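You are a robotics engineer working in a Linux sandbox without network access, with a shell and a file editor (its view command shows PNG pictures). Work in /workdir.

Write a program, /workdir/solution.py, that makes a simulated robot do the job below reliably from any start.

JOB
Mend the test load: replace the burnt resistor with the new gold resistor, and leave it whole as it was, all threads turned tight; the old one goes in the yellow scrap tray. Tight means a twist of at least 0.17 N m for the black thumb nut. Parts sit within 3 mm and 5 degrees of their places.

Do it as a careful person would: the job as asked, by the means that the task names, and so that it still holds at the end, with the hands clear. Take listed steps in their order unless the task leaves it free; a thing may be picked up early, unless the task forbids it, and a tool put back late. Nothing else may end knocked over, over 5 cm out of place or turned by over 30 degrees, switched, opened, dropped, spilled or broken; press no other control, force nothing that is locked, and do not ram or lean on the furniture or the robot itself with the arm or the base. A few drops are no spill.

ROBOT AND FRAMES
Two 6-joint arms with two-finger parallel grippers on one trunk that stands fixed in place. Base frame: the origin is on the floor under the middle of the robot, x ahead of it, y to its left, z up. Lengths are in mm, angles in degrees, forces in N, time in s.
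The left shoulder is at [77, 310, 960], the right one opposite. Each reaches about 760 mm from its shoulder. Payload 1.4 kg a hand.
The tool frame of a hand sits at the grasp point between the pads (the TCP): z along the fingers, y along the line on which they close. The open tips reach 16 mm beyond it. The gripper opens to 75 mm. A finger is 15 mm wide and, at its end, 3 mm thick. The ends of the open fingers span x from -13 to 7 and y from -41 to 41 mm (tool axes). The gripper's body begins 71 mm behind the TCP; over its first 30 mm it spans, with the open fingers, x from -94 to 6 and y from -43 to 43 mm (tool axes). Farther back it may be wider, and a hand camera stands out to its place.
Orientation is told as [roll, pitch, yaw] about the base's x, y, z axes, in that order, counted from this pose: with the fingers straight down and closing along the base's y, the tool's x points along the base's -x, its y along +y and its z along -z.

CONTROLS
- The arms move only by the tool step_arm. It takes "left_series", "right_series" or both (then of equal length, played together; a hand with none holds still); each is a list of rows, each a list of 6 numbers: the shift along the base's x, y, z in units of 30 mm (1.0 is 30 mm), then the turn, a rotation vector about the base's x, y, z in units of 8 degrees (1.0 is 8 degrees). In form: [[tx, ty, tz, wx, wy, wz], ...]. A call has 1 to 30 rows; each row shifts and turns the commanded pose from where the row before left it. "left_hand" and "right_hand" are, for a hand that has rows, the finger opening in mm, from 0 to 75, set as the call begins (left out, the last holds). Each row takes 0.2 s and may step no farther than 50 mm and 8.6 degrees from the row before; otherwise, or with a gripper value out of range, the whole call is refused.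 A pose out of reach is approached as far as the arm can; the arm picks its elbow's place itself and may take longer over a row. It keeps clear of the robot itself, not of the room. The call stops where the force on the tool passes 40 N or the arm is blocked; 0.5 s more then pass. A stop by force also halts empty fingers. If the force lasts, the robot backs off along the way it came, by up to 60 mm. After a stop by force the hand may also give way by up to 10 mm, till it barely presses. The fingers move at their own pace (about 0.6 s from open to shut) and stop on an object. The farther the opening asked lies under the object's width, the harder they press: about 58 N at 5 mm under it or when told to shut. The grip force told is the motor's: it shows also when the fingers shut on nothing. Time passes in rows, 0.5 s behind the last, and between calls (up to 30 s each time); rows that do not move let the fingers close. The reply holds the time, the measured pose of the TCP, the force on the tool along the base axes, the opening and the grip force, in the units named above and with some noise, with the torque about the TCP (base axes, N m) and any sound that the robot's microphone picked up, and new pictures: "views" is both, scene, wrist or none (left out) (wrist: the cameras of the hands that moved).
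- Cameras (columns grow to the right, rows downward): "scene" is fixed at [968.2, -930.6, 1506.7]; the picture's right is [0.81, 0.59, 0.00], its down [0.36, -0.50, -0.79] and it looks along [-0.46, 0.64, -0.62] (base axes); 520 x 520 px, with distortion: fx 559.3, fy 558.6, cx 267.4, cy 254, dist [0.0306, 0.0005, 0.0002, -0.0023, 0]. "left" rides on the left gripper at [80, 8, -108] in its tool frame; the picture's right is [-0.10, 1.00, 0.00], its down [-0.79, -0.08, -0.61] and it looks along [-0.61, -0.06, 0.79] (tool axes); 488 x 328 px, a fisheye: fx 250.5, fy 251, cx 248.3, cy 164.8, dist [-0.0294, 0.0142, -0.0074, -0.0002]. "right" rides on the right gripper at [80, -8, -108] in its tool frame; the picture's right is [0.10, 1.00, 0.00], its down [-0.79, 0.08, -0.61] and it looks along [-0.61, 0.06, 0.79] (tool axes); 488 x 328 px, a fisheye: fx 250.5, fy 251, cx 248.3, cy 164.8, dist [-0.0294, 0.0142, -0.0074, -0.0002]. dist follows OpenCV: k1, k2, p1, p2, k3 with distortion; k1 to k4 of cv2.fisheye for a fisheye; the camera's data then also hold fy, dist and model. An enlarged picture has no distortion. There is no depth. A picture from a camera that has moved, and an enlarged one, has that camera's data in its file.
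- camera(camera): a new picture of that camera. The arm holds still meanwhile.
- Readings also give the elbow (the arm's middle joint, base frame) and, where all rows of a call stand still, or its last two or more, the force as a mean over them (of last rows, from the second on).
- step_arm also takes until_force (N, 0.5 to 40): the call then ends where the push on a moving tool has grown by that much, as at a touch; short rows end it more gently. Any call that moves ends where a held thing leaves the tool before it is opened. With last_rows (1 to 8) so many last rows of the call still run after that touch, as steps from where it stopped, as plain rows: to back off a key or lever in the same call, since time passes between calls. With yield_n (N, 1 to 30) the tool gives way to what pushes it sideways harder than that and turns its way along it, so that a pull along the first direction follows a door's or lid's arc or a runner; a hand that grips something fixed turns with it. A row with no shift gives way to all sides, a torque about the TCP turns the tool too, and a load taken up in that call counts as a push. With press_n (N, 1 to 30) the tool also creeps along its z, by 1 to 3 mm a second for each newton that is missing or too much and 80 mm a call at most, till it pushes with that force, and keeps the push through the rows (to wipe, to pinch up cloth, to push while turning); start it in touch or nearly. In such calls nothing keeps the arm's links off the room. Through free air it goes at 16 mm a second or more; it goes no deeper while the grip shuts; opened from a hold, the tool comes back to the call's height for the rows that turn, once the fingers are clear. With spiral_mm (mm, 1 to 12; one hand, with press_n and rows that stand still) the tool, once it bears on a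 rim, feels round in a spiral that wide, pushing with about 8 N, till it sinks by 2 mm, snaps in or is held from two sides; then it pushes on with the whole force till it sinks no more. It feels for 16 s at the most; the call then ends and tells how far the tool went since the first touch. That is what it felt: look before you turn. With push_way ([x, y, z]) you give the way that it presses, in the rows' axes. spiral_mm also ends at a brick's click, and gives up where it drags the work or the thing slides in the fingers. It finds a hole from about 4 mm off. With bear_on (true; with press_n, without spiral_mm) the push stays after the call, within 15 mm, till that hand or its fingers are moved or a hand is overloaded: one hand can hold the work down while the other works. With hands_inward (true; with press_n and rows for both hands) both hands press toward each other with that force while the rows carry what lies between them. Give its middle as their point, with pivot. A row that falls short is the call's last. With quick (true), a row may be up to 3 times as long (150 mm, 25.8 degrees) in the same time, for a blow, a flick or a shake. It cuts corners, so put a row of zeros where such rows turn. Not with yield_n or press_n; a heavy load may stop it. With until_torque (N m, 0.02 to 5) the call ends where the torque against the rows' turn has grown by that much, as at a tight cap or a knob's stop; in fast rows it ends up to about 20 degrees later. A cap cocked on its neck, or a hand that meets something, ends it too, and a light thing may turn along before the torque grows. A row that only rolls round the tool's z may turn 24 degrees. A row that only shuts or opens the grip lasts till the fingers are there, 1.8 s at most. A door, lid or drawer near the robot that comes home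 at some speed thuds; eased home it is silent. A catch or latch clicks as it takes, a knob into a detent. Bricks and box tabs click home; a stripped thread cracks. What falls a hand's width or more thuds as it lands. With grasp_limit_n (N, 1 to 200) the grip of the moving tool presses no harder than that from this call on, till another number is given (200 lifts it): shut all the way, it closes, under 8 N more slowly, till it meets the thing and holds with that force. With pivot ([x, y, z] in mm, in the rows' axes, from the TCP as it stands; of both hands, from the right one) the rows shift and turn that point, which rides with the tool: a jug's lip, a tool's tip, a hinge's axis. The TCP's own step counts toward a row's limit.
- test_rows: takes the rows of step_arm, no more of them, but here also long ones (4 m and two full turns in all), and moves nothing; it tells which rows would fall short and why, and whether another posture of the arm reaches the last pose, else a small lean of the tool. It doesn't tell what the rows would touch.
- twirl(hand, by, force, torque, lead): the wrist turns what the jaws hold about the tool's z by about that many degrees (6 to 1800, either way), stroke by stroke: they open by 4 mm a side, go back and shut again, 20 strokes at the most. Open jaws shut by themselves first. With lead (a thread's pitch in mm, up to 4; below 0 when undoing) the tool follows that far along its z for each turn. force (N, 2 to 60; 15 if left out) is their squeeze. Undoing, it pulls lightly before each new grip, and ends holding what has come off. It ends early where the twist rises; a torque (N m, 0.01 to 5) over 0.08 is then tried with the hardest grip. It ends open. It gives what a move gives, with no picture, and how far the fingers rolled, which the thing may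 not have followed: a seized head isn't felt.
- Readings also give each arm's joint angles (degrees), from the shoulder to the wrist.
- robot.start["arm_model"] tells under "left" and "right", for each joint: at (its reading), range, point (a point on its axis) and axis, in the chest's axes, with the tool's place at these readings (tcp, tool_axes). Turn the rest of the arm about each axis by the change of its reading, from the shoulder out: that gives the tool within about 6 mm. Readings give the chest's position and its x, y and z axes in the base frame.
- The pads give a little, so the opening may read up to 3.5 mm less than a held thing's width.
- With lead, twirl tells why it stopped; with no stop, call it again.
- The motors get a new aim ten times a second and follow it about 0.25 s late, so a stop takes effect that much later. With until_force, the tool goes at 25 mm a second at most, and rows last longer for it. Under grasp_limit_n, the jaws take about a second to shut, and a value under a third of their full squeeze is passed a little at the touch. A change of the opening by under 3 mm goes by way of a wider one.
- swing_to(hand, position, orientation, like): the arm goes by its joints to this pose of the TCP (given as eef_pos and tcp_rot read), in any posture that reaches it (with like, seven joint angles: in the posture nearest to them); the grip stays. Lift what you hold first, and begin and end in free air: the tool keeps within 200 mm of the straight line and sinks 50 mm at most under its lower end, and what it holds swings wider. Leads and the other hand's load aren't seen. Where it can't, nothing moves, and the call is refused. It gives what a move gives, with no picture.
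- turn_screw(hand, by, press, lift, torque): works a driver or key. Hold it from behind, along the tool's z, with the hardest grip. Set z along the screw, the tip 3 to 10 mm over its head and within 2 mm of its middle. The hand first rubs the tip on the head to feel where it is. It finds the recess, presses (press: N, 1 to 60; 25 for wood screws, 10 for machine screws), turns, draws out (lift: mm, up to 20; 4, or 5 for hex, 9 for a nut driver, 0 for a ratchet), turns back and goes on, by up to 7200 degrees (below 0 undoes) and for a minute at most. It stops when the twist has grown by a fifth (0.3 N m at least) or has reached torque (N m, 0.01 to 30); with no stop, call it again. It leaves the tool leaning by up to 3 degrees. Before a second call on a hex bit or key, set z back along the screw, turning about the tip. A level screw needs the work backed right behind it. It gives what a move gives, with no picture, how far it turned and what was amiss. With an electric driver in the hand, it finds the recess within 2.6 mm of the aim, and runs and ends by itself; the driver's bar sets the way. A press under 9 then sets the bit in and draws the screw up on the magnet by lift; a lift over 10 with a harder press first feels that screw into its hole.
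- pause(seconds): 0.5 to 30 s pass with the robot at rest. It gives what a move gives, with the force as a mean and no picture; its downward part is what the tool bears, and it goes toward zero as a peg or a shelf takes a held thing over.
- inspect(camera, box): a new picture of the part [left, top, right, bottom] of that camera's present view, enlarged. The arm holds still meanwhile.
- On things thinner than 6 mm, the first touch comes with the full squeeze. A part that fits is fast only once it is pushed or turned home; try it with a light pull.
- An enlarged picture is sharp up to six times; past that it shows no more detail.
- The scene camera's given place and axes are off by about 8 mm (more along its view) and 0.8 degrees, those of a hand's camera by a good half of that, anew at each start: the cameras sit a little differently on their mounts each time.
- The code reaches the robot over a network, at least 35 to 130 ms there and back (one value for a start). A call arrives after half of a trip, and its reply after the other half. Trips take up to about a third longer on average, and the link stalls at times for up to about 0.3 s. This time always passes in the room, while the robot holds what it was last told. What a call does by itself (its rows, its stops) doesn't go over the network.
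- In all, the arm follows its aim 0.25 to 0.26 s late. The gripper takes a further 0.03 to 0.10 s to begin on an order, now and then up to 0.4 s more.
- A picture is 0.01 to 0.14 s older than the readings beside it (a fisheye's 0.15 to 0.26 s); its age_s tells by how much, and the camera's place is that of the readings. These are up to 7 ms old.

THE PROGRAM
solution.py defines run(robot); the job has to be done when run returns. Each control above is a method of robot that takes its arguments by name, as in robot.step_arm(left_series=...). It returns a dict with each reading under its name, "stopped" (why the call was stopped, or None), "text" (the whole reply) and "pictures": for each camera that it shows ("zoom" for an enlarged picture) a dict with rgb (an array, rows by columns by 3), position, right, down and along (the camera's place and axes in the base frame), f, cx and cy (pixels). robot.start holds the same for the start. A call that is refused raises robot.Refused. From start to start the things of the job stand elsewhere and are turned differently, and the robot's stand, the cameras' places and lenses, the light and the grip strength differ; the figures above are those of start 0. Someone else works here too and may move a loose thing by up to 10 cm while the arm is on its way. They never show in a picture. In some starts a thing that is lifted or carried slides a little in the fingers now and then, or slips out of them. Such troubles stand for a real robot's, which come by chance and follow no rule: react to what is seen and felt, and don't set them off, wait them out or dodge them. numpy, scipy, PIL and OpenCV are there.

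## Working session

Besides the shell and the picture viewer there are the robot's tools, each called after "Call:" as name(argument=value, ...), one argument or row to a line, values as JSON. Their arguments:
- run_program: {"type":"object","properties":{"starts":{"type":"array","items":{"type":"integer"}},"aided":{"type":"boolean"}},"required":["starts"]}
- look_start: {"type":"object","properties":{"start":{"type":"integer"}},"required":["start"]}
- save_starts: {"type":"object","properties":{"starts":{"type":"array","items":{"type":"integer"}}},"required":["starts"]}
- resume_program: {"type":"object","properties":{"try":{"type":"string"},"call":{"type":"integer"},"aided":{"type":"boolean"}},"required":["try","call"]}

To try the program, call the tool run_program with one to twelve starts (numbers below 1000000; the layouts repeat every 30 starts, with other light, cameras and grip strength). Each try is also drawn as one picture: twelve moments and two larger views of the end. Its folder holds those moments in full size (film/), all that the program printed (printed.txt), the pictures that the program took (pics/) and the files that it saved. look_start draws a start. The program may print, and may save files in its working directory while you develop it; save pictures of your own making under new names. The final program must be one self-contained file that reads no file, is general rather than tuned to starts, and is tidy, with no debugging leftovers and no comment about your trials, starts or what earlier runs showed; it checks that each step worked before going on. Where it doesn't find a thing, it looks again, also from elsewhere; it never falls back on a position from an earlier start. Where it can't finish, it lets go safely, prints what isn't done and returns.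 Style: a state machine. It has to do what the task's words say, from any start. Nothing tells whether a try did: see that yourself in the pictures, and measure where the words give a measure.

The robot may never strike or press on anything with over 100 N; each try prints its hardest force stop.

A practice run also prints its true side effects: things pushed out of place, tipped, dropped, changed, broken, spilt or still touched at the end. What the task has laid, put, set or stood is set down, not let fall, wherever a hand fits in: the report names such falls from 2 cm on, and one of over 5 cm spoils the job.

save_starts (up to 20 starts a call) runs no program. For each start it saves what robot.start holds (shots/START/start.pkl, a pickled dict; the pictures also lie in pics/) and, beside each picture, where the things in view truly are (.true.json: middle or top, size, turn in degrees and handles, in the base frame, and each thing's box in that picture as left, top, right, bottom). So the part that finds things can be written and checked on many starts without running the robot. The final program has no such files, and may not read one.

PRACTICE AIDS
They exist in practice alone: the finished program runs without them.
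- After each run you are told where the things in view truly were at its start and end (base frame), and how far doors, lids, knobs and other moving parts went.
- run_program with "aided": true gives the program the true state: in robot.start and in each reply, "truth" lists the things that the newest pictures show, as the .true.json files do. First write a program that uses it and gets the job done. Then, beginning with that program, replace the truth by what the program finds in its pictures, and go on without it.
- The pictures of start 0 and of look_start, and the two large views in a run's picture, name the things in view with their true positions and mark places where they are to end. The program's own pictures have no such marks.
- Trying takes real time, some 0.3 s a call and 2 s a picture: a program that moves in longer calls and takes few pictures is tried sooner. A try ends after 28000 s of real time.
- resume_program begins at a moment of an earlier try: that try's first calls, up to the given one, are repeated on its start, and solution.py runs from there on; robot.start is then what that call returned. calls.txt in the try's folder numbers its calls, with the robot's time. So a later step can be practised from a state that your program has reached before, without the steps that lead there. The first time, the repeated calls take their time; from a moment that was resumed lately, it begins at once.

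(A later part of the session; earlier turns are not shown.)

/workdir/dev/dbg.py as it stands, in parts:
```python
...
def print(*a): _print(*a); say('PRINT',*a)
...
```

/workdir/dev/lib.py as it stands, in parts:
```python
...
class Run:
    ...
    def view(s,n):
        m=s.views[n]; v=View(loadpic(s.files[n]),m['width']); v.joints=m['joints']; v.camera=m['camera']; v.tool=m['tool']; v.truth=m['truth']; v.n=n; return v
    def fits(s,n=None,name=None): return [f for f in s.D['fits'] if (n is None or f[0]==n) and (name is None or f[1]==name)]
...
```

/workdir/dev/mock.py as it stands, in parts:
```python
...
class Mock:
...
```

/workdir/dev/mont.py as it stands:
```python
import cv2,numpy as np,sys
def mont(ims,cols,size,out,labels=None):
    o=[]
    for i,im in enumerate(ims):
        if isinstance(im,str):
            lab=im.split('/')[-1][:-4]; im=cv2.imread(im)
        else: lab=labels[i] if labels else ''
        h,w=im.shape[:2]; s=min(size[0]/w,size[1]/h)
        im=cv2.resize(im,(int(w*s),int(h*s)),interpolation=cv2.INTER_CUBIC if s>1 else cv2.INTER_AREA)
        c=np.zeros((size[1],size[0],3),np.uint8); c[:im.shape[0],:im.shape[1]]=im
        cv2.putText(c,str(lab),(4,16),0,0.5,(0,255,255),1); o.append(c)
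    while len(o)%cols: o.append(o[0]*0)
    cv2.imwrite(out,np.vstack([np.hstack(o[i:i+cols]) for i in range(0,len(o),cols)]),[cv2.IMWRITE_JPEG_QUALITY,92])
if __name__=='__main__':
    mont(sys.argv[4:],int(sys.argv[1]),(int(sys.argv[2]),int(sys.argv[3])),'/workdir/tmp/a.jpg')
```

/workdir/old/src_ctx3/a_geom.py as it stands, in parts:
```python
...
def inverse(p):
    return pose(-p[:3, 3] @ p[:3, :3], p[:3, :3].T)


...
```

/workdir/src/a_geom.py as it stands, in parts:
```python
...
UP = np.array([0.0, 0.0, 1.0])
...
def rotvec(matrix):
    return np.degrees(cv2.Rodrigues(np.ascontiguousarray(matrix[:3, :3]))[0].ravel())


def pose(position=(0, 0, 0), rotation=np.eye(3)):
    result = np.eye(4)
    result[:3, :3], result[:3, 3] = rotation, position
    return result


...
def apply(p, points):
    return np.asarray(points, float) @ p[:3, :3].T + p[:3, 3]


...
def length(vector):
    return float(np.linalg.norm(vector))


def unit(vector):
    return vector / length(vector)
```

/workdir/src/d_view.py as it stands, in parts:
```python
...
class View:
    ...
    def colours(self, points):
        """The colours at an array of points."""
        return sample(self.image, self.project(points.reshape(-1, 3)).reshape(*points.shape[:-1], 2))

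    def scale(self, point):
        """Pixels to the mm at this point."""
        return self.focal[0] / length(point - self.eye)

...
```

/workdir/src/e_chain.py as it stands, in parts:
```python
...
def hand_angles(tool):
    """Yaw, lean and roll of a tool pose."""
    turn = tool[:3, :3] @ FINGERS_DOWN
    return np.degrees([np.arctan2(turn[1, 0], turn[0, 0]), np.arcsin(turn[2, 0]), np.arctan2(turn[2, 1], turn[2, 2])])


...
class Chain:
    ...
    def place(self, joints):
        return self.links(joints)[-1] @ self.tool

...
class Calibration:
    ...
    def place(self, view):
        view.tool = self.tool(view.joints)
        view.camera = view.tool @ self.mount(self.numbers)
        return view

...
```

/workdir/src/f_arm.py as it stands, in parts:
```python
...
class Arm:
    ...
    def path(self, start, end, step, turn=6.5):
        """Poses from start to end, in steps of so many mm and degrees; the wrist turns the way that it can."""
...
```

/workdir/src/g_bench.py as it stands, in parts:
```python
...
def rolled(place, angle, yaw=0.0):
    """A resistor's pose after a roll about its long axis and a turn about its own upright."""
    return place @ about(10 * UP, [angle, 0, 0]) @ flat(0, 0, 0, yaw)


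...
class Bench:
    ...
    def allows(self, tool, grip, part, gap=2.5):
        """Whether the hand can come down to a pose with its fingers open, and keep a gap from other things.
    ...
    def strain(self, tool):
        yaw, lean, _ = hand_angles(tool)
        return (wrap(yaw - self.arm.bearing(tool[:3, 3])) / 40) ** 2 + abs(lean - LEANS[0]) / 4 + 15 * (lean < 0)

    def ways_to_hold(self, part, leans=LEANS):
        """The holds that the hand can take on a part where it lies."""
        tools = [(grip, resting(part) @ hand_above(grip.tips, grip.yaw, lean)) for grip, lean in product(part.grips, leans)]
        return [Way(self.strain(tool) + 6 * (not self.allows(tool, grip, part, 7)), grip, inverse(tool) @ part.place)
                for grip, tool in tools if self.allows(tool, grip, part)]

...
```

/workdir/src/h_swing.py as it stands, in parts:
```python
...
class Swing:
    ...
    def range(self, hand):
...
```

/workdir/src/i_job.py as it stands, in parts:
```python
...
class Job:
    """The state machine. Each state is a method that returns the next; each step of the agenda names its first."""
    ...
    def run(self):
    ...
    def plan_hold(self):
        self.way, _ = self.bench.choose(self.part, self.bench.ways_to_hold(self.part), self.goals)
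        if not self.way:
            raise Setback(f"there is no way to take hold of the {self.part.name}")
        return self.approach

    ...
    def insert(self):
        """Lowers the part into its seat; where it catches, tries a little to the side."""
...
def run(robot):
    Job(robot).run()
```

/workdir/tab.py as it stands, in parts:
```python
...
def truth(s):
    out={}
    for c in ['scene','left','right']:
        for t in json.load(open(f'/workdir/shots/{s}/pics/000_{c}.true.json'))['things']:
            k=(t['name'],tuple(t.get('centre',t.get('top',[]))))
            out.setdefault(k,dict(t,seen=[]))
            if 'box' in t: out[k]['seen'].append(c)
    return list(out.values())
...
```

```bash
cd /workdir && cat dev/mock.py; cat dev/mk.sh; cat dev/dbg.py; cat dev/an38.py; cat dev/mall.sh
```

```text
"""kinematic mock with oracle fits: checks logic, reach and clearances"""
import sys; sys.path.insert(0,'/workdir/dev')
from lib import *
import lib, tab, traceback
rng=np.random.default_rng(0)
class Ob:
    def __init__(s,name,shape,place,col): s.name,s.shape,s.place,s.col=name,shape,place,np.array(col,float); s.fixed=None; s.turns=0
class Mock:
    class Refused(Exception): pass
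    def __init__(s,n,verbose=False):
        s.start=pickle.load(open(f'/workdir/shots/{n}/start.pkl','rb')); T=tab.truth(n); s.verbose=verbose
        c=np.array([t for t in T if t['name']=='red vented cover'][0]['centre']); s.W=W=flat(c[0],c[1],800)
        g=[t for t in T if t['name']=='gold resistor' and t['centre'][2]!=826][0]; y=[t for t in T if t['name']=='yellow scrap tray']
        R=rot([0,0,g['yaw']+90])
        if g['tilt']>45: R=R@rot([90*(1 if n%4 else -1),0,0])
        elif g['tilt']:
            out=np.array([-1,0,0]) if g['centre'][0]-c[0]<-60 else np.array([1,0,0]) if g['centre'][0]-c[0]>60 else np.array([0,1,0])
            R=rot(np.cross(UP,out)*g['tilt'])@R
        G,K=(220,170,40),(30,30,30)
        s.obs=[Ob('nutL',NUT,W@flat(0,72,55),K),Ob('nutR',NUT,W@flat(0,-72,55),K),Ob('cover',COVER,W@flat(0,0,52),(210,70,60)),Ob('sink',SINK,W@flat(0,0,36),K),
               Ob('burnt',BURNT,W@flat(0,0,16),(60,48,35)),Ob('spare',RESISTOR,pose(np.array(g['centre'])-10*R[:,2],R),G),
               Ob('tray',Shape(TRAY.solids+[Prism(rectangle(0,0,120,90),0,4)]),flat(*y[0]['centre'][:2],808,y[0]['yaw']+90) if y else W@flat(0,-175,8),(230,200,30))]
        s.O={o.name:o for o in s.obs}
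        for k in('nutL','nutR'): s.O[k].fixed='thread'
        s.O['burnt'].fixed='snap'
        s.static=[Ob('case',case_shape(()),W,(150,150,155)),Ob('board',BOARD,W,(80,170,165))]+[Ob('gold',RESISTOR,W@flat(0,y,16),G) for y in(-42,42)]
        s.ch={k:Chain(s.start,k) for k in('left','right')}; s.cmd={k:s.ch[k].tool.copy() for k in s.ch}; s.tool=dict(s.cmd); s.q={k:s.ch[k].zero.copy() for k in s.ch}
        s.mount=inverse(s.ch['left'].tool)@camera_pose(s.start['pictures']['left']); s.w=75.; s.heard=None; s.held=None; s.t=0; s.n=0; s.pics=0; s.mz=0; s.bad=set(); s.mingap=(99,'')
        s.lens=View(s.start['pictures']['left'],0)
    def reply(s,**k):
        s.n+=1; r=dict(stopped=None,text='',clock=s.t,heard=s.heard,**k); s.heard=None
        for a in s.ch:
            T=s.tool[a]; y,l,ro=hand_angles(T); q=np.zeros(7); q[MOVING_JOINTS]=s.q[a]
            r.update({a+'_eef_pos':T[:3,3],a+'_tcp_rot':[ro,-l,y],a+'_joint angles':q,a+'_width':s.w,a+'_grip_force':20*(s.held is not None),a+'_wrist_force':[0,0,0],a+'_moment':[0,0,s.mz]})
        return r
    def support(s,o,P):
        L=inverse(s.W)@P; x,y=L[:2,3]
        if abs(x)<3 and o.name.startswith('nut') and abs(abs(y)-72)<3: return 861
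        if abs(x)<3 and abs(y)<3: return 800+{'cover':52,'sink':36,'spare':16,'burnt':16}[o.name]
        if (abs((inverse(s.O['tray'].place)@P)[:2,3])<[57,42]).all(): return s.O['tray'].place[2,3]+4
        return 808 if abs(x+10)<85 and abs(y)<235 else 800
    def step_arm(s,left_series=None,right_series=None,left_hand=None,quick=False,grasp_limit_n=None):
        a='left' if left_series else 'right'; rows=np.array(left_series or right_series)*np.repeat([30,8],3)
        assert len(rows)<=30
        if grasp_limit_n: s.lim=grasp_limit_n
        for r in rows:
            if length(r[:3])>50*(3 if quick else 1) or length(r[3:])>8.6*(3 if quick else 1): raise Exception(f'row too long {r}')
        if left_hand is not None:
            if left_hand>0 and s.held:
                o=s.held; s.held=None
                if not o.fixed:
                    p=Part('',o.shape,0,0); p.place=o.place; up=resting(p)[:3,2]; m=apply(o.place,o.shape.corners.mean(0)); ax=np.cross(up,UP)
                    if length(ax)>1e-6: o.place=about(m,unit(ax)*np.degrees(np.arcsin(length(ax))))@o.place
                    fall=apply(o.place,o.shape.corners)[:,2].min()-s.support(o,o.place); o.place=raised(o.place,-fall)
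                    if fall>3: s.bad.add(f'fall {o.name} {fall:.0f}')
            if left_hand>0 or not s.held: s.w=left_hand
            if left_hand==0 and not s.held:
                T=s.tool['left']; g=apply(T,GRIP_POINT); o=min(s.obs[:6],key=lambda o:o.shape.gaps(apply(inverse(o.place),[g]))[0])
                if o.shape.gaps(apply(inverse(o.place),[g]))[0]<0:
                    s.held=o; s.rel=inverse(T)@o.place; s.w=np.ptp(apply(s.rel,o.shape.solids[-1].corners)[:,1])
        for r in rows:
            s.t+=.2; old=s.tool[a]; s.cmd[a]=moved(s.cmd[a],r); qc=s.ch[a].solve(s.cmd[a],s.q[a]); T=s.ch[a].place(np.clip(s.q[a],qc-JOINT_DRAG*.9,qc+JOINT_DRAG*.9)); o=s.held if a=='left' else None
            if o:
                P=T@s.rel
                if o.fixed=='thread':
                    d=wrap(heading(T)-heading(old)); s.mz=0
                    o.turns+=d/360
                    if o.turns<0: s.mz=min(-o.turns*360*.0155,.9); o.turns=max(o.turns,-(.03 if s.lim<20 else .2))
                    z=855+np.clip(o.turns,0,6); side=length(P[:2,3]-o.place[:2,3])
                    if side>2.5: s.bad.add(f'nut pushed {side:.0f}')
                    o.place=flat(*o.place[:2,3],z)
                    if o.turns>6: o.fixed=None
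                    else: T=raised(T,z-P[2,3])
                elif o.fixed=='snap':
                    if P[2,3]-816>3: o.fixed=None; s.heard='pop'
                    else: T=raised(T,816-P[2,3])
                if not o.fixed:
                    d=s.support(o,P)-apply(P,o.shape.corners)[:,2].min()
                    if d>0 and (d<25 and not(o.name=='spare' and s.support(o,P)==808 and tilt(P)>8 and tilt(P)<18)): T=raised(T,d)
                    o.place=T@s.rel
                    if o.name.startswith('nut') and s.support(o,P)==861 and d>-.1 and wrap(heading(T)-heading(old))<-2: o.fixed='thread'; o.turns=6
                    if o.name=='spare' and s.support(o,P)==816 and d>2: o.fixed='snap'; s.heard='snap'
            q=s.ch[a].solve(T,s.q[a]); assert q is not None
            if (q<s.ch[a].limits[:,0]).any() or (q>s.ch[a].limits[:,1]).any(): s.bad.add('limit '+a)
            s.q[a]=q; s.tool[a]=T
            if a=='left':
                pts=apply(T,hand_probes(round(s.w))); pts=pts[pts[:,2]<900]
                if len(pts):
                    for b in s.obs+s.static:
                        if b is s.held: continue
                        g=b.shape.gaps(apply(inverse(b.place),pts)).min()
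                        if g<s.mingap[0]: s.mingap=(round(g,1),b.name,s.n)
                    if pts[:,2].min()<800: s.bad.add('table')
        s.t+=.6
        return s.reply()
    def render(s,pic,size):
        C=s.tool['left']@s.mount; pic=dict(pic,position=C[:3,3],right=C[:3,0],down=C[:3,1],along=C[:3,2],rgb=np.zeros((*size,3),np.uint8))
        v=View(pic,s.w); v.camera=C; px=np.stack(np.meshgrid(np.arange(size[1]),np.arange(size[0])),-1).reshape(-1,2)
        G=v.on_plane(px,800); D=G-v.eye; t=np.ones(len(px)); col=np.tile([90.,86,80],(len(px),1))
        for o in s.obs+s.static:
            back=inverse(o.place); e=apply(back,v.eye)
            for so in o.shape.solids:
                u=v.project(apply(o.place,Shape([so]).probes(30))); I=np.flatnonzero(((px>=u.min(0)-3)&(px<=u.max(0)+3)).all(1))
                d=D[I]@back[:3,:3].T; rate=d@so.planes[:,:3].T; out=so.planes[:,:3]@e+so.planes[:,3]; cr=-out/np.where(abs(rate)<1e-9,1e-9,rate)
                en=np.where(rate<0,cr,0).max(1); le=np.where(rate>=0,cr,9).min(1); hit=(en<le)&(en<t[I]); J=I[hit]; t[J]=en[hit]; col[J]=o.col
                if o.shape is RESISTOR:
                    p=e+d[hit]*en[hit,None]; ink=(p[:,2]>19.9)&(abs(p[:,1])<4)&(np.sin(p[:,0]*.6+(p[:,0]/14)**2+p[:,1]*.3)>.3)&(p[:,0]<12); col[J[ink]]*=.3
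        pic['rgb']=col.reshape(*size,3).astype(np.uint8); s.pics+=1; return pic
    def camera(s,camera): return s.reply(pictures={camera:s.render(s.start['pictures']['left'],(328,488))})
    def inspect(s,camera,box):
        l=s.lens; assert box[2]>box[0] and box[3]>box[1] and min(box)>=0
        u=(np.array([[box[0],box[1]],[box[2],box[3]],[box[0],box[3]],[box[2],box[1]]])-l.centre)/l.focal; r=np.hypot(*u.T)[:,None]+1e-9; u=u/r*np.tan(np.minimum(r,1.1))
        f=200/np.ptp(u,axis=0).max(); return s.reply(pictures={'zoom':s.render(dict(f=f,cx=-u[:,0].min()*f,cy=-u[:,1].min()*f),tuple((np.ptp(u,axis=0)*f+1).astype(int)[::-1]))})
def oracle(self,shape,guess,spread,others=(),search=0,turn=0,reach=1.5):
    M=lib.M; info=np.diag([100.]*6)
    if not shape.solids: return Fit(np.eye(4),1.,50,info)
    toV=self.camera@inverse(M.tool['left']@M.mount)
    if shape is STUD: return Fit(guess,.9,20,info)
    if len(shape.solids)>8: cands=[M.W]
    else: cands=[o.place for o in M.obs if o.shape is shape or (shape is BLOCK and o.name=='spare') or (shape is TRAY_OUTLINE and o.name=='tray')]
    out=[]
    for P in cands:
        P=toV@P
        if shape is NUT: alts=[P@flat(0,0,0,heading(guess)-heading(P))]
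        elif shape is BLOCK: alts=[rolled(P,a,b) for a in(0,90,180,270) for b in(0,180)]
        else: alts=[P,P@flat(0,0,0,180)]
        out+=alts
    P=min(out,key=lambda P:length(difference(guess,P)))
    d=difference(guess,P); n=len(self.visible_edges(shape,P,others))
    if length(d[:3])>search+reach+12 or length(d[3:])>30: return Fit(guess,0.,0,info*0)
    return Fit(moved(P,rng.normal(0,1,6)*.05),.9,n,info)
View.fit=oracle
def one(n,verbose):
    M=lib.M=Mock(n); t0=time.time(); job=Job(M); trace=[]
    orig=job.finish
    for name in [k for k,f in vars(Job).items() if callable(f) and k in('approach','carry','let_go','recover','tighten')]:
        def w(f=getattr(job,name),name=name):
            r=f()
            if name=='carry': trace.append(f"{job.part.name[:5]}>{job.goal[:2,3].round().astype(int)}{heading(job.goal):.0f}/{hand_angles(job.goal@inverse(job.part.hold))[:2].round().astype(int)}")
            if name=='tighten': trace.append(f'swing{job.swing.high-job.swing.low:.0f}' if job.swing else '')
            if verbose: print(name,M.n,job.agenda[0].words)
            return r
        setattr(job,name,w)
    try: job.run()
    except Exception: traceback.print_exc()
    L={o.name:inverse(M.W)@o.place for o in M.obs}
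    print(n,'calls',M.n,'pics',M.pics,'t',round(M.t),'cpu',round(time.time()-t0),M.bad,M.mingap,'spare',L['spare'][:3,3].round(1),round(heading(L['spare'])),'nuts',[round(M.O[k].turns,2) for k in('nutL','nutR')]); print('   ',' '.join(trace),flush=True)
if __name__=='__main__':
    for n in sys.argv[1:]:
        if n!='v': one(int(n),'v' in sys.argv)
#!/bin/sh
cd /workdir; cat src/[a-z]_*.py dev/dbg.py > solution.py; python -c "import ast;ast.parse(open('solution.py').read())"


# ---- dev-only logging
import pickle as _pk, time as _tm, os as _os, sys as _sys, glob as _glob, json as _json
DBG={'views':[],'calls':[],'fits':[]}
_G=globals(); CAP=1500
class _Spy:
    def __init__(s,r): s._r=r; s.n=0
    def __getattr__(s,k):
        a=getattr(s._r,k)
        if not callable(a) or k=='Refused': return a
        def f(**kw):
            if DBG.get('clock',0)>CAP or _os.path.exists('/workdir/tmp/ABORT') or _os.path.exists('ABORT'): raise RuntimeError('aborted')
            r=a(**kw); s.n+=1
            if 'truth' in r: DBG['truth']=r['truth']
            DBG['n']=s.n; DBG['clock']=r.get('clock',DBG.get('clock'))
            DBG['calls'].append((k,kw,{a:b for a,b in r.items() if a not in('pictures','text')}))
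            if r.get('stopped'): say('STOP',r['stopped'][:250])
            if r.get('heard'): say('SOUND',r['heard'],'|',[l for l in r['text'].split('\n') if 'heard' in l or 'sound' in l])
            return r
        return f
_log=open('log.txt','w')
def say(*a):
    np.set_printoptions(precision=2,suppress=True,linewidth=200)
    _print(f"[{DBG.get('n',0)} {DBG.get('clock',0)}]",*[round(float(x),2) if isinstance(x,(float,np.floating)) else x for x in a],file=_log,flush=True)
_print=print
def print(*a): _print(*a); say('PRINT',*a)
_view=Arm.view
def _v(self,picture):
    v=_view(self,picture); v.n=DBG.get('n',0)
    DBG['views'].append(dict(n=v.n,joints=v.joints,width=self.width,camera=v.camera,tool=v.tool,truth=DBG.get('truth')))
    return v
Arm.view=_v
def _name(shape):
    if len(shape.solids)>8: return 'case%d'%len(shape.solids)
    return next((n for n,s in _G.items() if s is shape and n.isupper()),'tips')
_fit=View.fit
def _f(self,shape,guess,spread,others=(),*a,**k):
    r=_fit(self,shape,guess,spread,others,*a,**k); name=_name(shape)
    DBG['fits'].append((getattr(self,'n',0),name,guess,r.pose,r.support,r.count,self.camera.copy(),spread,[(_name(s),p) for s,p in others],a,k))
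    say('  fit',name,r.pose[:3,3],rotvec(r.pose),'d',difference(guess,r.pose)[:3],'sup',r.support,r.count)
    return r
View.fit=_f
_drive=Arm.drive
def _p(self,plan,opening=None,**k):
    _drive(self,plan,opening,**k); f=_sys._getframe(1); who=[]
    while f and len(who)<2:
        if f.f_code.co_name!='play': who.append(f.f_code.co_name)
        f=f.f_back
    say('  ','.'.join(who[::-1]),'at',self.point.round(1),hand_angles(self.tool).round(),'err',difference(self.calibration.tool(self.aim),self.tool).round(1),'F',self.force,'M',self.moment,'w',self.width,self.squeeze)
Arm.drive=_p
def nuts_true(): return [(t['centre'],t.get('yaw'),t.get('tilt')) for t in DBG.get('truth') or [] if 'nut' in t['name']]
_tw=Swing.twist
def _t(self):
    r=_tw(self); say('   twist %.3f'%r,nuts_true()); return r
Swing.twist=_t
def _consts(): return {n:o for n,o in _G.items() if isinstance(o,(type,Shape)) and not n.startswith('_') or n.startswith('is_')}
class _P(_pk.Pickler):
    def persistent_id(s,o):
        if isinstance(o,_Spy): return 'robot'
        if isinstance(o,np.ndarray) and o.shape==(328,488,4): return 'image'
        return s.ids.get(id(o))
class _U(_pk.Unpickler):
    def persistent_load(s,k): return s.robot if k=='robot' else np.zeros((328,488,4),np.float32) if k=='image' else _G[k]
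STATES=[n for n,f in vars(Job).items() if callable(f) and n not in('__init__','run','align','check_hold','hover','comes_free','takes_off') and f.__code__.co_argcount==1]
def _wrap(n):
    f=getattr(Job,n)
    def g(self):
        say('STATE',n,'|',self.agenda[0].words,'tries',self.tries)
        _os.makedirs('ckpt',exist_ok=True)
        with open('ckpt/%04d_%s.pkl'%(DBG.get('n',0),n),'wb') as o:
            p=_P(o); p.ids={id(v):k for k,v in _consts().items()}; p.dump(self)
        if n=='finish': _pk.dump(DBG,open('dbg.pkl','wb')); say('TRUTH',[(t['name'][:9],t['centre'],t.get('yaw'),t.get('tilt')) for t in DBG.get('truth') or [] if 'centre' in t and any(w in t['name'] for w in('nut','resistor','sink','cover','case','kit board','tray'))])
        if _os.path.exists('/workdir/tmp/ABORT') or _os.path.exists('ABORT'): raise RuntimeError('aborted')
        return f(self)
    g.__name__=n; setattr(Job,n,g)
START=int(_os.getcwd().split('start')[-1].split('_')[0]) if 'start' in _os.getcwd() else -1
if _os.path.exists('/workdir/dev/extra.py'): exec(open('/workdir/dev/extra.py').read())
for _n in STATES: _wrap(_n)
def run(robot):
    spy=_Spy(robot)
    try:
        if robot.start.get('clock',0)>0:
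            path=open('/workdir/dev/resume.txt').read().strip(); u=_U(open(path,'rb')); u.robot=spy; job=u.load()
            n,state=_os.path.basename(path)[:-4].split('_',1); spy.n=DBG['n']=int(n)
            first=[getattr(job,state)]; begin=job.begin
            job.begin=lambda: (delattr(job,'begin'),first[0])[1]
            job.run()
        else: Job(spy).run()
    except Exception:
        import traceback; t=traceback.format_exc(); say(t); print('CRASH',t[-300:])
    finally: _pk.dump(DBG,open('dbg.pkl','wb'))
import sys; sys.path.insert(0,'/workdir/dev')
from mock import *
n=int(sys.argv[1]); M=lib.M=Mock(n); job=Job(M); b=job.bench; arm=job.arm
arm.calibration.origin=inverse(M.W)
for p in b.parts: p.place=None
b.case=case_shape((-42,42)); sp=b.spare; sp.place=inverse(M.W)@M.O['spare'].place
leans=eval(sys.argv[2]); offs=eval(sys.argv[3])
things=[('board',BOARD),('brk',BRACKETS),('case',b.case)]
for g in sp.grips:
    for off in offs:
      for lean in leans:
        t=resting(sp)@hand_above(g.tips,g.yaw+off,lean)
        q=[arm.calibration.joints_for(x) for x in (t,raised(t,45))]
        if q[0] is None or arm.chain.margin(q[0],0)<0: continue
        P=apply(raised(t,3),hand_probes(g.opening)); G=[(round(sh.gaps(P).min(),1),nm,hand_probes(g.opening)[sh.gaps(P).argmin()].round().tolist()) for nm,sh in things]+[(round(P[:,2].min(),1),'table',hand_probes(g.opening)[P[:,2].argmin()].round().tolist())]
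        print(g.yaw,g.tips,off,lean,hand_angles(t).round(),q[0].round(),[round(arm.chain.margin(x)) for x in q],*min(G))
#!/bin/sh
cd /workdir; mkdir -p tmp/m; echo "$@" | tr ' ' '\n' | OMP_NUM_THREADS=1 xargs -P2 -I{} sh -c 'timeout 900 python dev/mock.py {} > tmp/m/{}.txt 2>&1'; for n in "$@"; do tail -n 12 tmp/m/$n.txt | cut -c1-420; done
```

```bash
cd /workdir && sh dev/mall.sh 8 18; cat dev/lib.py; python - <<'E'
import sys; sys.path.insert(0,'/workdir/dev')
import tab
for n in range(30):
    T=tab.truth(n)
    c=[t for t in T if t['name']=='red vented cover'][0]['centre']
    g=[t for t in T if t['name']=='gold resistor' and t['centre'][2]!=826][0]
    print(n,c[:2],[round(a-b) for a,b in zip(g['centre'],[c[0],c[1],800])],g['yaw'],g['tilt'])
E
```

```text
Could not fit the new resistor: there is no way to take hold of the new resistor
Could not fit the new resistor: there is no way to take hold of the new resistor
Could not fit the new resistor: there is no way to take hold of the new resistor
Could not fit the new resistor: there is no way to take hold of the new resistor
Could not fit the new resistor: there is no way to take hold of the new resistor
Could not fit the new resistor: there is no way to take hold of the new resistor
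Not done: fit the new resistor; fit the heat sink; fit the cover; fit the left thumb nut; fit the right thumb nut; take the hand clear
8 calls 310 pics 79 t 458 cpu 53 set() (np.float64(3.3), 'cover', 32) spare [-128.   -38.5    9. ] -93 nuts [np.float64(6.0), np.float64(6.0)]
    left >[  0 132]-90/[-13  22] right>[ 50 132]-60/[-2 22] cover>[  0 340]0/[ 0 22] heat >[-24 186]90/[ 0 22] burnt>[   0 -175]-45/[-45  22]
Could not fit the new resistor: a pose on the way is out of reach
Could not fit the new resistor: a pose on the way is out of reach
Could not fit the new resistor: a pose on the way is out of reach
Could not fit the new resistor: a pose on the way is out of reach
Could not fit the new resistor: a pose on the way is out of reach
Could not fit the new resistor: a pose on the way is out of reach
Could not fit the new resistor: a pose on the way is out of reach
Not done: fit the new resistor; fit the heat sink; fit the cover; fit the left thumb nut; fit the right thumb nut; take the hand clear
18 calls 431 pics 83 t 562 cpu 22 set() (np.float64(-0.2), 'board', 324) spare [-92.8 240.    8.9] -90 nuts [np.float64(6.0), np.float64(6.0)]
    left >[  0 132]-60/[-6 22] right>[-50 132]-30/[-11  29] cover>[-56 386]0/[ 0 22] heat >[  0 186]90/[ 0 22] burnt>[   0 -175]-45/[-45  36]
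import glob,json,pickle,os,sys,time
sys.path[:0]=['/workdir/dev','/workdir']
from mont import mont
for f in sorted(glob.glob('/workdir/src/[a-z]_*.py')): exec(compile(open(f).read(),f,'exec'))
np.set_printoptions(precision=2,suppress=True,linewidth=200)
def loadpic(f):
    f=f[:-4] if f.endswith('.png') else f
    d=json.load(open(f+'.json')); d['rgb']=cv2.imread(f+'.png')[:,:,::-1].copy(); return d
def overlay(v,items,k=1,others=(),gain=1.):
    items=[(*i,others)[:3] for i in items]
    im=cv2.resize(np.clip(255*(v.image[:,:,2::-1]/255)**(1/gain),0,255).astype(np.uint8),None,fx=k,fy=k,interpolation=cv2.INTER_CUBIC)
    for j,(shape,place,others) in enumerate(items):
        rows=shape.edges(apply(inverse(place),v.eye)); P=apply(place,rows[:,:3]); ok=v.sees(P,others)
        for u,o in zip(v.project(P),ok):
            if o: cv2.circle(im,tuple(np.round(((u+.5)*k-.5)*16).astype(int)),12,[(0,255,0),(255,0,255),(255,255,0),(0,128,255)][j%4],-1,cv2.LINE_AA,4)
    return im
def shape_of(n): return case_shape(() if n=='case10' else (-42,42)) if n.startswith('case') else globals().get(n)
class Run:
    def __init__(s,d):
        s.d='/workdir/runs/'+d; s.D=pickle.load(open(s.d+'/dbg.pkl','rb')); s.views={v['n']:v for v in s.D['views']}
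        num=lambda f:int(os.path.basename(f).split('_')[0])
        fs=sorted([f for f in glob.glob(s.d+'/pics/*.png') if num(f)>0],key=num); s.files=dict(zip(sorted(s.views)[::-1],fs[::-1]))
        s.start=int(d.split('start')[1])
    def view(s,n):
        m=s.views[n]; v=View(loadpic(s.files[n]),m['width']); v.joints=m['joints']; v.camera=m['camera']; v.tool=m['tool']; v.truth=m['truth']; v.n=n; return v
    def fits(s,n=None,name=None): return [f for f in s.D['fits'] if (n is None or f[0]==n) and (name is None or f[1]==name)]
    def over(s,n,k=1,gain=1.):
        v=s.view(n); fs=s.fits(n)
        if fs: v.tool=fs[-1][6]@inverse(v.camera)@v.tool; v.camera=fs[-1][6]
        return overlay(v,[(shape_of(f[1]),f[3],[(shape_of(n),p) for n,p in f[8]] if len(f)>8 else ()) for f in fs if shape_of(f[1])],k,gain=gain)
    def calls(s,a,b):
        for i,(k,kw,r) in enumerate(s.D['calls'][a-1:b],a):
            if 'left_eef_pos' in r: print(i,k,len(kw.get('left_series',[])),(np.sum(kw.get('left_series',[[0]*6]),0)*np.repeat([30,8],3)).round(1),r['left_eef_pos'],r['left_tcp_rot'],np.array(r['left_joint angles'])[MOVING_JOINTS].round(0),r['left_wrist_force'],r['left_width'],(r['stopped'] or '')[:40])
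0 [460.0, 0.0] [85, 171, 16] -128.0 14
1 [410.0, -50.0] [85, 187, 15] -34.0 16
2 [410.0, 0.0] [-45, 167, 18] 99.0 0
3 [410.0, 100.0] [-87, 158, 18] 82.0 0
4 [510.0, 150.0] [-80, 27, 18] 30.0 0
5 [510.0, 100.0] [-103, -2, 16] 136.0 15
6 [460.0, 150.0] [48, 209, 18] -86.0 0
7 [410.0, 0.0] [-56, 118, 18] -108.0 0
8 [410.0, 150.0] [-118, -39, 9] 177.0 90
9 [460.0, 0.0] [45, 256, 14] -130.0 11
10 [360.0, 100.0] [-72, 220, 18] -78.0 0
11 [410.0, 0.0] [66, 167, 18] 16.0 0
12 [410.0, 100.0] [-28, 169, 18] -105.0 0
13 [460.0, 50.0] [20, 192, 18] -38.0 0
14 [360.0, 100.0] [-100, 23, 17] -94.0 16
15 [410.0, 0.0] [29, 143, 18] -179.0 0
16 [510.0, 150.0] [94, -31, 15] -53.0 11
17 [410.0, 0.0] [-88, 103, 18] -145.0 0
18 [510.0, 100.0] [3, 257, 9] 142.0 90
19 [460.0, 50.0] [25, 214, 18] 19.0 0
20 [510.0, 100.0] [-93, 120, 18] 37.0 0
21 [360.0, 100.0] [-46, 210, 18] -13.0 0
22 [410.0, 150.0] [23, 145, 18] 89.0 0
23 [410.0, 0.0] [-100, 114, 17] 109.0 15
24 [460.0, 0.0] [20, 297, 10] -91.0 0
25 [510.0, 100.0] [-100, -64, 17] 72.0 15
26 [410.0, 100.0] [-18, 215, 18] -113.0 0
27 [460.0, 100.0] [-33, 132, 18] 77.0 0
28 [460.0, 50.0] [-87, -90, 18] 178.0 0
29 [360.0, 150.0] [-48, 134, 18] 74.0 0
```

```bash
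cd /workdir && cat > dev/an39.py <<'E'
import sys; sys.path.insert(0,'/workdir/dev')
from mock import *
n=int(sys.argv[1]); M=lib.M=Mock(n); job=Job(M); b=job.bench; arm=job.arm
class Done(Exception): pass
def ph():
    part=job.part
    if part is not b.spare: return Job.plan_hold(job)
    ways=b.ways_to_hold(part)
    print('place',part.place[:3,3],rotvec(part.place),'roll',np.degrees(np.arctan2(part.place[2,1],part.place[2,2])))
    for w in ways: print(round(w.cost,1),w.grip,hand_angles(part.place@inverse(w.hold)).round())
    print(len(job.goals),'goals')
    pairs=[(w,g,g.pose@inverse(w.hold)) for w,g in product(ways,job.goals)]
    pairs.sort(key=lambda p:p[0].cost+p[1].cost+b.strain(p[2]))
    k=0
    for i,(w,g,t) in enumerate(pairs):
        if b.allows(t,w.grip,part):
            print(i,round(w.cost+g.cost+b.strain(t),1),w.grip,hand_angles(part.place@inverse(w.hold)).round(),'->',g.pose[:3,3].round(),round(g.cost),hand_angles(t).round()); k+=1
            if k>12: break
    print(len(pairs),k)
    raise Done
job.plan_hold=ph
try: job.run()
except Done: pass
E
python dev/an39.py 8 & python dev/an39.py 18 > tmp/18.txt; wait; cat tmp/18.txt
```

```text
place [-128.    -38.43    8.88] [70.67 67.07 67.07] roll 90.00000000079773
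36.4 Grip(yaw=0, width=18, opening=32, tips=10.5) [ 87. -24.   0.]
44.8 Grip(yaw=0, width=18, opening=32, tips=10.5) [ 87. -34.   0.]
1.9 Grip(yaw=180, width=18, opening=32, tips=10.5) [-93.  22.  -0.]
3.6 Grip(yaw=180, width=18, opening=32, tips=10.5) [-93.  15.  -0.]
3.6 Grip(yaw=180, width=18, opening=32, tips=10.5) [-93.  29.  -0.]
5.3 Grip(yaw=180, width=18, opening=32, tips=10.5) [-93.   8.  -0.]
5.4 Grip(yaw=180, width=18, opening=32, tips=10.5) [-93.  36.  -0.]
6.4 Grip(yaw=180, width=18, opening=32, tips=10.5) [-93.  40.  -0.]
7.2 Grip(yaw=180, width=18, opening=32, tips=10.5) [-93.  43.  -0.]
7.9 Grip(yaw=180, width=18, opening=32, tips=10.5) [-93.  46.  -0.]
28.3 Grip(yaw=180, width=18, opening=32, tips=10.5) [-93. -24.  -0.]
0.8 Grip(yaw=-90, width=56, opening=72, tips=4) [-3. 22.  0.]
2.6 Grip(yaw=-90, width=56, opening=72, tips=4) [-3. 15.  0.]
2.6 Grip(yaw=-90, width=56, opening=72, tips=4) [-3. 29.  0.]
4.3 Grip(yaw=-90, width=56, opening=72, tips=4) [-3.  8.  0.]
4.4 Grip(yaw=-90, width=56, opening=72, tips=4) [-3. 36.  0.]
5.4 Grip(yaw=-90, width=56, opening=72, tips=4) [-3. 40.  0.]
0.8 Grip(yaw=-90, width=56, opening=72, tips=9) [-3. 22.  0.]
2.6 Grip(yaw=-90, width=56, opening=72, tips=9) [-3. 15.  0.]
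2.6 Grip(yaw=-90, width=56, opening=72, tips=9) [-3. 29.  0.]
4.3 Grip(yaw=-90, width=56, opening=72, tips=9) [-3.  8.  0.]
4.4 Grip(yaw=-90, width=56, opening=72, tips=9) [-3. 36.  0.]
5.4 Grip(yaw=-90, width=56, opening=72, tips=9) [-3. 40.  0.]
190 goals
3757 99.9 Grip(yaw=-90, width=56, opening=72, tips=4) [-3. 22.  0.] -> [-52. 476.   9.] 98 [90. 22. -0.]
3758 99.9 Grip(yaw=-90, width=56, opening=72, tips=9) [-3. 22.  0.] -> [-52. 476.   9.] 98 [90. 22. -0.]
3760 99.9 Grip(yaw=-90, width=56, opening=72, tips=4) [-3. 22.  0.] -> [-26. 476.   9.] 98 [90. 22. -0.]
3761 99.9 Grip(yaw=-90, width=56, opening=72, tips=9) [-3. 22.  0.] -> [-26. 476.   9.] 98 [90. 22. -0.]
3762 100.0 Grip(yaw=-90, width=56, opening=72, tips=4) [-3. 22.  0.] -> [  0. 476.   9.] 98 [90. 22. -0.]
3763 100.0 Grip(yaw=-90, width=56, opening=72, tips=9) [-3. 22.  0.] -> [  0. 476.   9.] 98 [90. 22. -0.]
3769 100.2 Grip(yaw=-90, width=56, opening=72, tips=4) [-3. 22.  0.] -> [ 26. 476.   9.] 98 [90. 22. -0.]
3770 100.2 Grip(yaw=-90, width=56, opening=72, tips=9) [-3. 22.  0.] -> [ 26. 476.   9.] 98 [90. 22. -0.]
3774 100.4 Grip(yaw=-90, width=56, opening=72, tips=4) [-3. 22.  0.] -> [ 52. 476.   9.] 98 [90. 22. -0.]
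3775 100.4 Grip(yaw=-90, width=56, opening=72, tips=9) [-3. 22.  0.] -> [ 52. 476.   9.] 98 [90. 22. -0.]
3780 100.8 Grip(yaw=180, width=18, opening=32, tips=10.5) [-93.  22.  -0.] -> [ 26. 476.   9.] 98 [-0. 22. -0.]
3781 100.8 Grip(yaw=180, width=18, opening=32, tips=10.5) [-93.  22.  -0.] -> [ 52. 476.   9.] 98 [-0. 22. -0.]
3783 100.9 Grip(yaw=180, width=18, opening=32, tips=10.5) [-93.  22.  -0.] -> [  0. 476.   9.] 98 [-0. 22. -0.]
4370 13
place [ 10.91 250.85   8.88] [ 46.84 -96.25 -96.25] roll 89.99999995377998
1.3 Grip(yaw=180, width=18, opening=32, tips=10.5) [52. 22.  0.]
3.0 Grip(yaw=180, width=18, opening=32, tips=10.5) [52. 15.  0.]
3.0 Grip(yaw=180, width=18, opening=32, tips=10.5) [52. 29.  0.]
4.8 Grip(yaw=180, width=18, opening=32, tips=10.5) [52.  8.  0.]
4.8 Grip(yaw=180, width=18, opening=32, tips=10.5) [52. 36.  0.]
5.8 Grip(yaw=180, width=18, opening=32, tips=10.5) [52. 40.  0.]
6.5 Grip(yaw=180, width=18, opening=32, tips=10.5) [52. 43.  0.]
7.3 Grip(yaw=180, width=18, opening=32, tips=10.5) [52. 46.  0.]
1.3 Grip(yaw=90, width=56, opening=72, tips=9) [-38.  22.   0.]
3.1 Grip(yaw=90, width=56, opening=72, tips=9) [-38.  15.   0.]
3.1 Grip(yaw=90, width=56, opening=72, tips=9) [-38.  29.   0.]
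4.8 Grip(yaw=90, width=56, opening=72, tips=9) [-38.   8.   0.]
4.8 Grip(yaw=90, width=56, opening=72, tips=9) [-38.  36.   0.]
5.8 Grip(yaw=90, width=56, opening=72, tips=9) [-38.  40.   0.]
6.6 Grip(yaw=90, width=56, opening=72, tips=9) [-38.  43.   0.]
7.3 Grip(yaw=90, width=56, opening=72, tips=9) [-38.  46.   0.]
190 goals
1879 74.7 Grip(yaw=90, width=56, opening=72, tips=9) [-38.  36.   0.] -> [ 50. 334.   3.] 33 [130. -34.  -0.]
1881 74.7 Grip(yaw=90, width=56, opening=72, tips=9) [-38.  40.   0.] -> [ 50. 334.   3.] 33 [130. -30.  -0.]
1883 74.7 Grip(yaw=90, width=56, opening=72, tips=9) [-38.  43.   0.] -> [ 50. 334.   3.] 33 [130. -27.   0.]
1886 74.7 Grip(yaw=90, width=56, opening=72, tips=9) [-38.  46.   0.] -> [ 50. 334.   3.] 33 [130. -24.   0.]
1944 75.6 Grip(yaw=90, width=56, opening=72, tips=9) [-38.  29.   0.] -> [ 50. 360.   3.] 34 [130. -41.  -0.]
1947 75.6 Grip(yaw=90, width=56, opening=72, tips=9) [-38.  36.   0.] -> [ 50. 360.   3.] 34 [130. -34.  -0.]
1950 75.6 Grip(yaw=90, width=56, opening=72, tips=9) [-38.  40.   0.] -> [ 50. 360.   3.] 34 [130. -30.  -0.]
1951 75.6 Grip(yaw=90, width=56, opening=72, tips=9) [-38.  43.   0.] -> [ 50. 360.   3.] 34 [130. -27.   0.]
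1953 75.6 Grip(yaw=90, width=56, opening=72, tips=9) [-38.  36.   0.] -> [ 54. 312.   3.] 35 [-90. -34.  -0.]
1955 75.6 Grip(yaw=90, width=56, opening=72, tips=9) [-38.  46.   0.] -> [ 50. 360.   3.] 34 [130. -24.   0.]
1956 75.6 Grip(yaw=90, width=56, opening=72, tips=9) [-38.  40.   0.] -> [ 54. 312.   3.] 35 [-90. -30.  -0.]
1957 75.6 Grip(yaw=90, width=56, opening=72, tips=9) [-38.  43.   0.] -> [ 54. 312.   3.] 35 [-90. -27.   0.]
1958 75.6 Grip(yaw=90, width=56, opening=72, tips=9) [-38.  46.   0.] -> [ 54. 312.   3.] 35 [-90. -24.   0.]
3040 13
```

```bash
cd /workdir && python dev/an38.py 16 "(22,29,36,40,43,46,50)" "(0,-10,10,-20)"
```

```text
0 10.5 0 50 [31. 41.  9.] [ 27.  76.  21.  67. 129.  55.] [-19, -90] 7.1 case [90.0, 25.0, -94.0]
0 10.5 -10 43 [23. 33.  6.] [ 24.  70.  30.  60. 118.  44.] [-10, -90] 12.3 board [6.0, 16.0, 16.0]
0 10.5 -10 46 [23. 36.  6.] [ 25.  65.  41.  53. 120.  44.] [1, -13] 6.2 case [90.0, 2.0, -94.0]
0 10.5 -10 50 [22. 40.  6.] [ 26.  61.  51.  44. 123.  43.] [11, 2] 2.0 case [90.0, 14.0, -94.0]
0 10.5 -20 40 [15. 29.  4.] [ 22.  66.  39.  54. 110.  34.] [-1, -21] 11.9 board [6.0, 16.0, 16.0]
0 10.5 -20 43 [15. 32.  4.] [ 23.  61.  48.  46. 112.  34.] [8, -2] 12.0 board [6.0, 18.0, 16.0]
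0 10.5 -20 46 [14. 35.  4.] [ 23.  58.  55.  40. 114.  33.] [15, 7] 7.3 case [90.0, -9.0, -94.0]
0 10.5 -20 50 [14. 39.  4.] [ 24.  55.  63.  32. 117.  32.] [23, 17] 0.5 case [97.0, -9.0, -103.0]
-90 4 0 36 [-48.  29. -10.] [ 13.  76.  20.  65.  66. -33.] [-20, -90] 5.3 brk [6.0, -40.0, 8.0]
-90 4 0 40 [-47.  33. -10.] [ 12.  65.  42.  51.  63. -32.] [2, -11] 3.7 case [90.0, 14.0, -94.0]
-90 4 0 43 [-46.  36. -11.] [ 12.  61.  50.  43.  61. -31.] [10, 2] 0.2 case [90.0, 14.0, -94.0]
-90 4 0 46 [-45.  39. -11.] [ 11.  58.  57.  37.  60. -30.] [17, 11] -0.2 case [94.0, -2.0, -99.0]
-90 4 0 50 [-44.  43. -12.] [ 10.  55.  65.  28.  57. -29.] [25, 20] -1.0 case [79.0, 11.0, -103.0]
-90 4 -10 43 [-55.  37. -12.] [ 11.  69.  35.  56.  55. -42.] [-5, -90] 0.8 case [90.0, -9.0, -94.0]
-90 4 -10 46 [-54.  40. -13.] [ 10.  65.  44.  49.  53. -42.] [4, -6] 0.5 case [81.0, -9.0, -101.0]
-90 4 -10 50 [-53.  44. -14.] [  9.  61.  53.  40.  50. -40.] [13, 7] 1.0 case [81.0, -9.0, -101.0]
-90 4 10 36 [-39.  28.  -8.] [ 14.  67.  38.  53.  71. -23.] [-2, -21] 6.8 case [90.0, 2.0, -94.0]
-90 4 10 40 [-38.  32.  -9.] [ 14.  60.  51.  42.  69. -22.] [11, 3] 4.3 case [90.0, 2.0, -94.0]
-90 4 10 43 [-37.  35.  -9.] [ 13.  57.  59.  35.  68. -21.] [19, 12] 2.2 case [90.0, 25.0, -94.0]
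-90 4 10 46 [-37.  38.  -9.] [ 13.  54.  65.  29.  67. -20.] [25, 20] -1.1 case [102.0, 11.0, -110.0]
-90 4 10 50 [-36.  41. -10.] [ 12.  51.  73.  20.  65. -19.] [33, 28] -1.5 case [102.0, 11.0, -110.0]
-90 4 -20 50 [-62.  46. -15.] [  8.  74.  29.  61.  45. -53.] [-11, -90] 2.5 brk [6.0, -39.0, 12.0]
-90 9 0 40 [-47.  33. -10.] [ 12.  66.  40.  52.  63. -32.] [0, -15] 6.9 case [90.0, 25.0, -94.0]
-90 9 0 43 [-46.  36. -11.] [ 12.  62.  49.  45.  61. -31.] [9, 0] 1.8 case [90.0, 14.0, -94.0]
-90 9 0 46 [-45.  39. -11.] [ 11.  58.  56.  38.  60. -31.] [16, 9] -0.2 case [94.0, -2.0, -99.0]
-90 9 0 50 [-44.  43. -12.] [ 10.  55.  64.  29.  57. -29.] [24, 19] -1.0 case [79.0, 11.0, -103.0]
-90 9 -10 43 [-55.  37. -12.] [ 11.  70.  32.  58.  55. -42.] [-8, -90] 1.5 case [90.0, -9.0, -94.0]
-90 9 -10 46 [-54.  40. -13.] [ 10.  66.  42.  50.  53. -42.] [2, -9] 1.3 case [90.0, -9.0, -94.0]
-90 9 -10 50 [-53.  44. -14.] [  9.  61.  52.  41.  50. -40.] [12, 5] 1.0 case [81.0, -9.0, -101.0]
-90 9 10 36 [-39.  28.  -8.] [ 14.  67.  36.  55.  71. -23.] [-4, -90] 9.8 brk [6.0, -40.0, 8.0]
-90 9 10 40 [-38.  32.  -9.] [ 14.  61.  50.  44.  69. -22.] [10, 1] 4.7 case [90.0, 2.0, -94.0]
-90 9 10 43 [-37.  35.  -9.] [ 13.  57.  58.  36.  68. -21.] [18, 11] 3.3 case [90.0, 2.0, -94.0]
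-90 9 10 46 [-37.  38.  -9.] [ 13.  54.  64.  30.  67. -21.] [24, 18] 1.8 case [90.0, 25.0, -94.0]
-90 9 10 50 [-36.  41. -10.] [ 12.  51.  72.  21.  65. -19.] [32, 27] -1.5 case [102.0, 11.0, -110.0]
-90 9 -20 50 [-62.  46. -15.] [  8.  75.  25.  63.  45. -53.] [-15, -90] 4.3 brk [6.0, -38.0, 16.0]
```

```bash
cd /workdir && ls runs | tail -40 | tr '\n' ' '; cat > dev/an40.py <<'E'
import sys; sys.path.insert(0,'/workdir/dev')
from lib import *
def ink(view,place):
    grid = np.stack(np.meshgrid(np.arange(-22, 22.1, .5), np.arange(-5, 5.1, .5), [20.5]), -1)[:, :, 0]
    return view.colours(apply(place, grid))[..., :2].sum(2)
ims=[]
for d in sorted(glob.glob('/workdir/runs/014_start*')):
    R=Run(os.path.basename(d))
    fs=[f for f in R.fits(name='BLOCK') if f[4]>.45]
    first=[f for f in fs if f[0]==fs[0][0]]; f=max(first,key=lambda f:f[4]*f[5])
    later=[g for g in fs if g[0]>200][:1]
    for f in [f]+later:
        v=R.view(f[0]); v.camera=f[6]; out=[]
        for roll in (0,90,-90,180):
            P=rolled(f[3],roll)
            c=unit(v.eye-apply(P,20*UP))@P[:3,2]
            if c>.25:
                I=ink(v,P); a=cv2.GaussianBlur(I,(0,0),1.6); b=cv2.GaussianBlur(I,(0,0),6)
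                out.append((roll,round(c,2),round(float(a.std()/a.mean()),3),round(float((a-b).std()/a.mean()),3),round(float((a-a.mean(1,keepdims=True)).std()/a.mean()),3)))
                ims.append(cv2.resize(np.clip(I/2,0,255).astype(np.uint8),None,fx=2,fy=2))
        print(R.start,f[0],round(v.scale(f[3][:3,3]),1),round(length(v.eye-f[3][:3,3])),out)
ims+=[ims[0]*0]*(-len(ims)%5)
cv2.imwrite('/workdir/tmp/a.jpg',np.vstack([np.hstack(ims[i:i+5]) for i in range(0,len(ims),5)]))
E
python dev/an40.py
```

```text
003_start1 004_start0 005_start2 006_start2 007_start2 008_start2 009_start1 009_start10 009_start13 009_start5 010_start14 010_start28 010_start4 011_start14 011_start28 011_start4 012_start10 012_start14 012_start2 012_start6 013_start10 013_start14 013_start2 013_start28 013_start4 013_start5 013_start6 014_start0 014_start1 014_start10 014_start13 014_start22 014_start24 014_start25 014_start29 014_start3 014_start4 014_start7 014_start9 0 23 4.0 374 [(0, np.float64(0.58), 0.406, 0.179, 0.394), (90, np.float64(0.47), 0.228, 0.028, 0.228)]
0 341 5.0 199 [(0, np.float64(0.69), 0.224, 0.17, 0.202)]
1 20 3.6 350 [(0, np.float64(0.49), 0.204, 0.166, 0.174), (-90, np.float64(0.78), 0.081, 0.031, 0.073)]
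1 314 5.3 247 [(0, np.float64(0.49), 0.328, 0.191, 0.299), (-90, np.float64(0.83), 0.107, 0.039, 0.099)]
10 18 3.1 276 [(0, np.float64(0.85), 0.184, 0.151, 0.157)]
10 284 5.5 240 [(0, np.float64(0.72), 0.238, 0.19, 0.207)]
13 19 4.0 323 [(0, np.float64(0.81), 0.188, 0.144, 0.155), (-90, np.float64(0.34), 0.055, 0.027, 0.021)]
13 318 5.2 242 [(0, np.float64(0.82), 0.215, 0.153, 0.179), (-90, np.float64(0.41), 0.088, 0.037, 0.07)]
22 18 4.5 360 [(0, np.float64(0.86), 0.22, 0.179, 0.194)]
22 284 5.3 252 [(0, np.float64(0.85), 0.238, 0.188, 0.211)]
24 29 2.4 344 [(0, np.float64(0.77), 0.193, 0.158, 0.161)]
24 331 5.2 252 [(0, np.float64(0.84), 0.221, 0.183, 0.192)]
25 28 2.6 344 [(0, np.float64(0.83), 0.17, 0.137, 0.139), (-90, np.float64(0.45), 0.171, 0.03, 0.169)]
25 336 5.1 237 [(0, np.float64(0.87), 0.199, 0.161, 0.168)]
29 18 4.3 296 [(0, np.float64(0.85), 0.19, 0.15, 0.166)]
29 280 5.3 254 [(0, np.float64(0.76), 0.213, 0.171, 0.188)]
3 19 3.5 290 [(0, np.float64(0.92), 0.21, 0.169, 0.183)]
3 292 5.4 251 [(0, np.float64(0.75), 0.243, 0.2, 0.211)]
4 18 3.9 304 [(0, np.float64(0.85), 0.208, 0.161, 0.175)]
4 318 4.7 196 [(0, np.float64(0.71), 0.23, 0.175, 0.198), (-90, np.float64(0.65), 0.135, 0.035, 0.132)]
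7 19 4.2 287 [(0, np.float64(0.87), 0.194, 0.155, 0.165)]
7 342 5.3 244 [(0, np.float64(0.77), 0.215, 0.176, 0.176)]
9 19 3.0 338 [(0, np.float64(0.74), 0.192, 0.16, 0.158), (90, np.float64(0.57), 0.09, 0.056, 0.045)]
```

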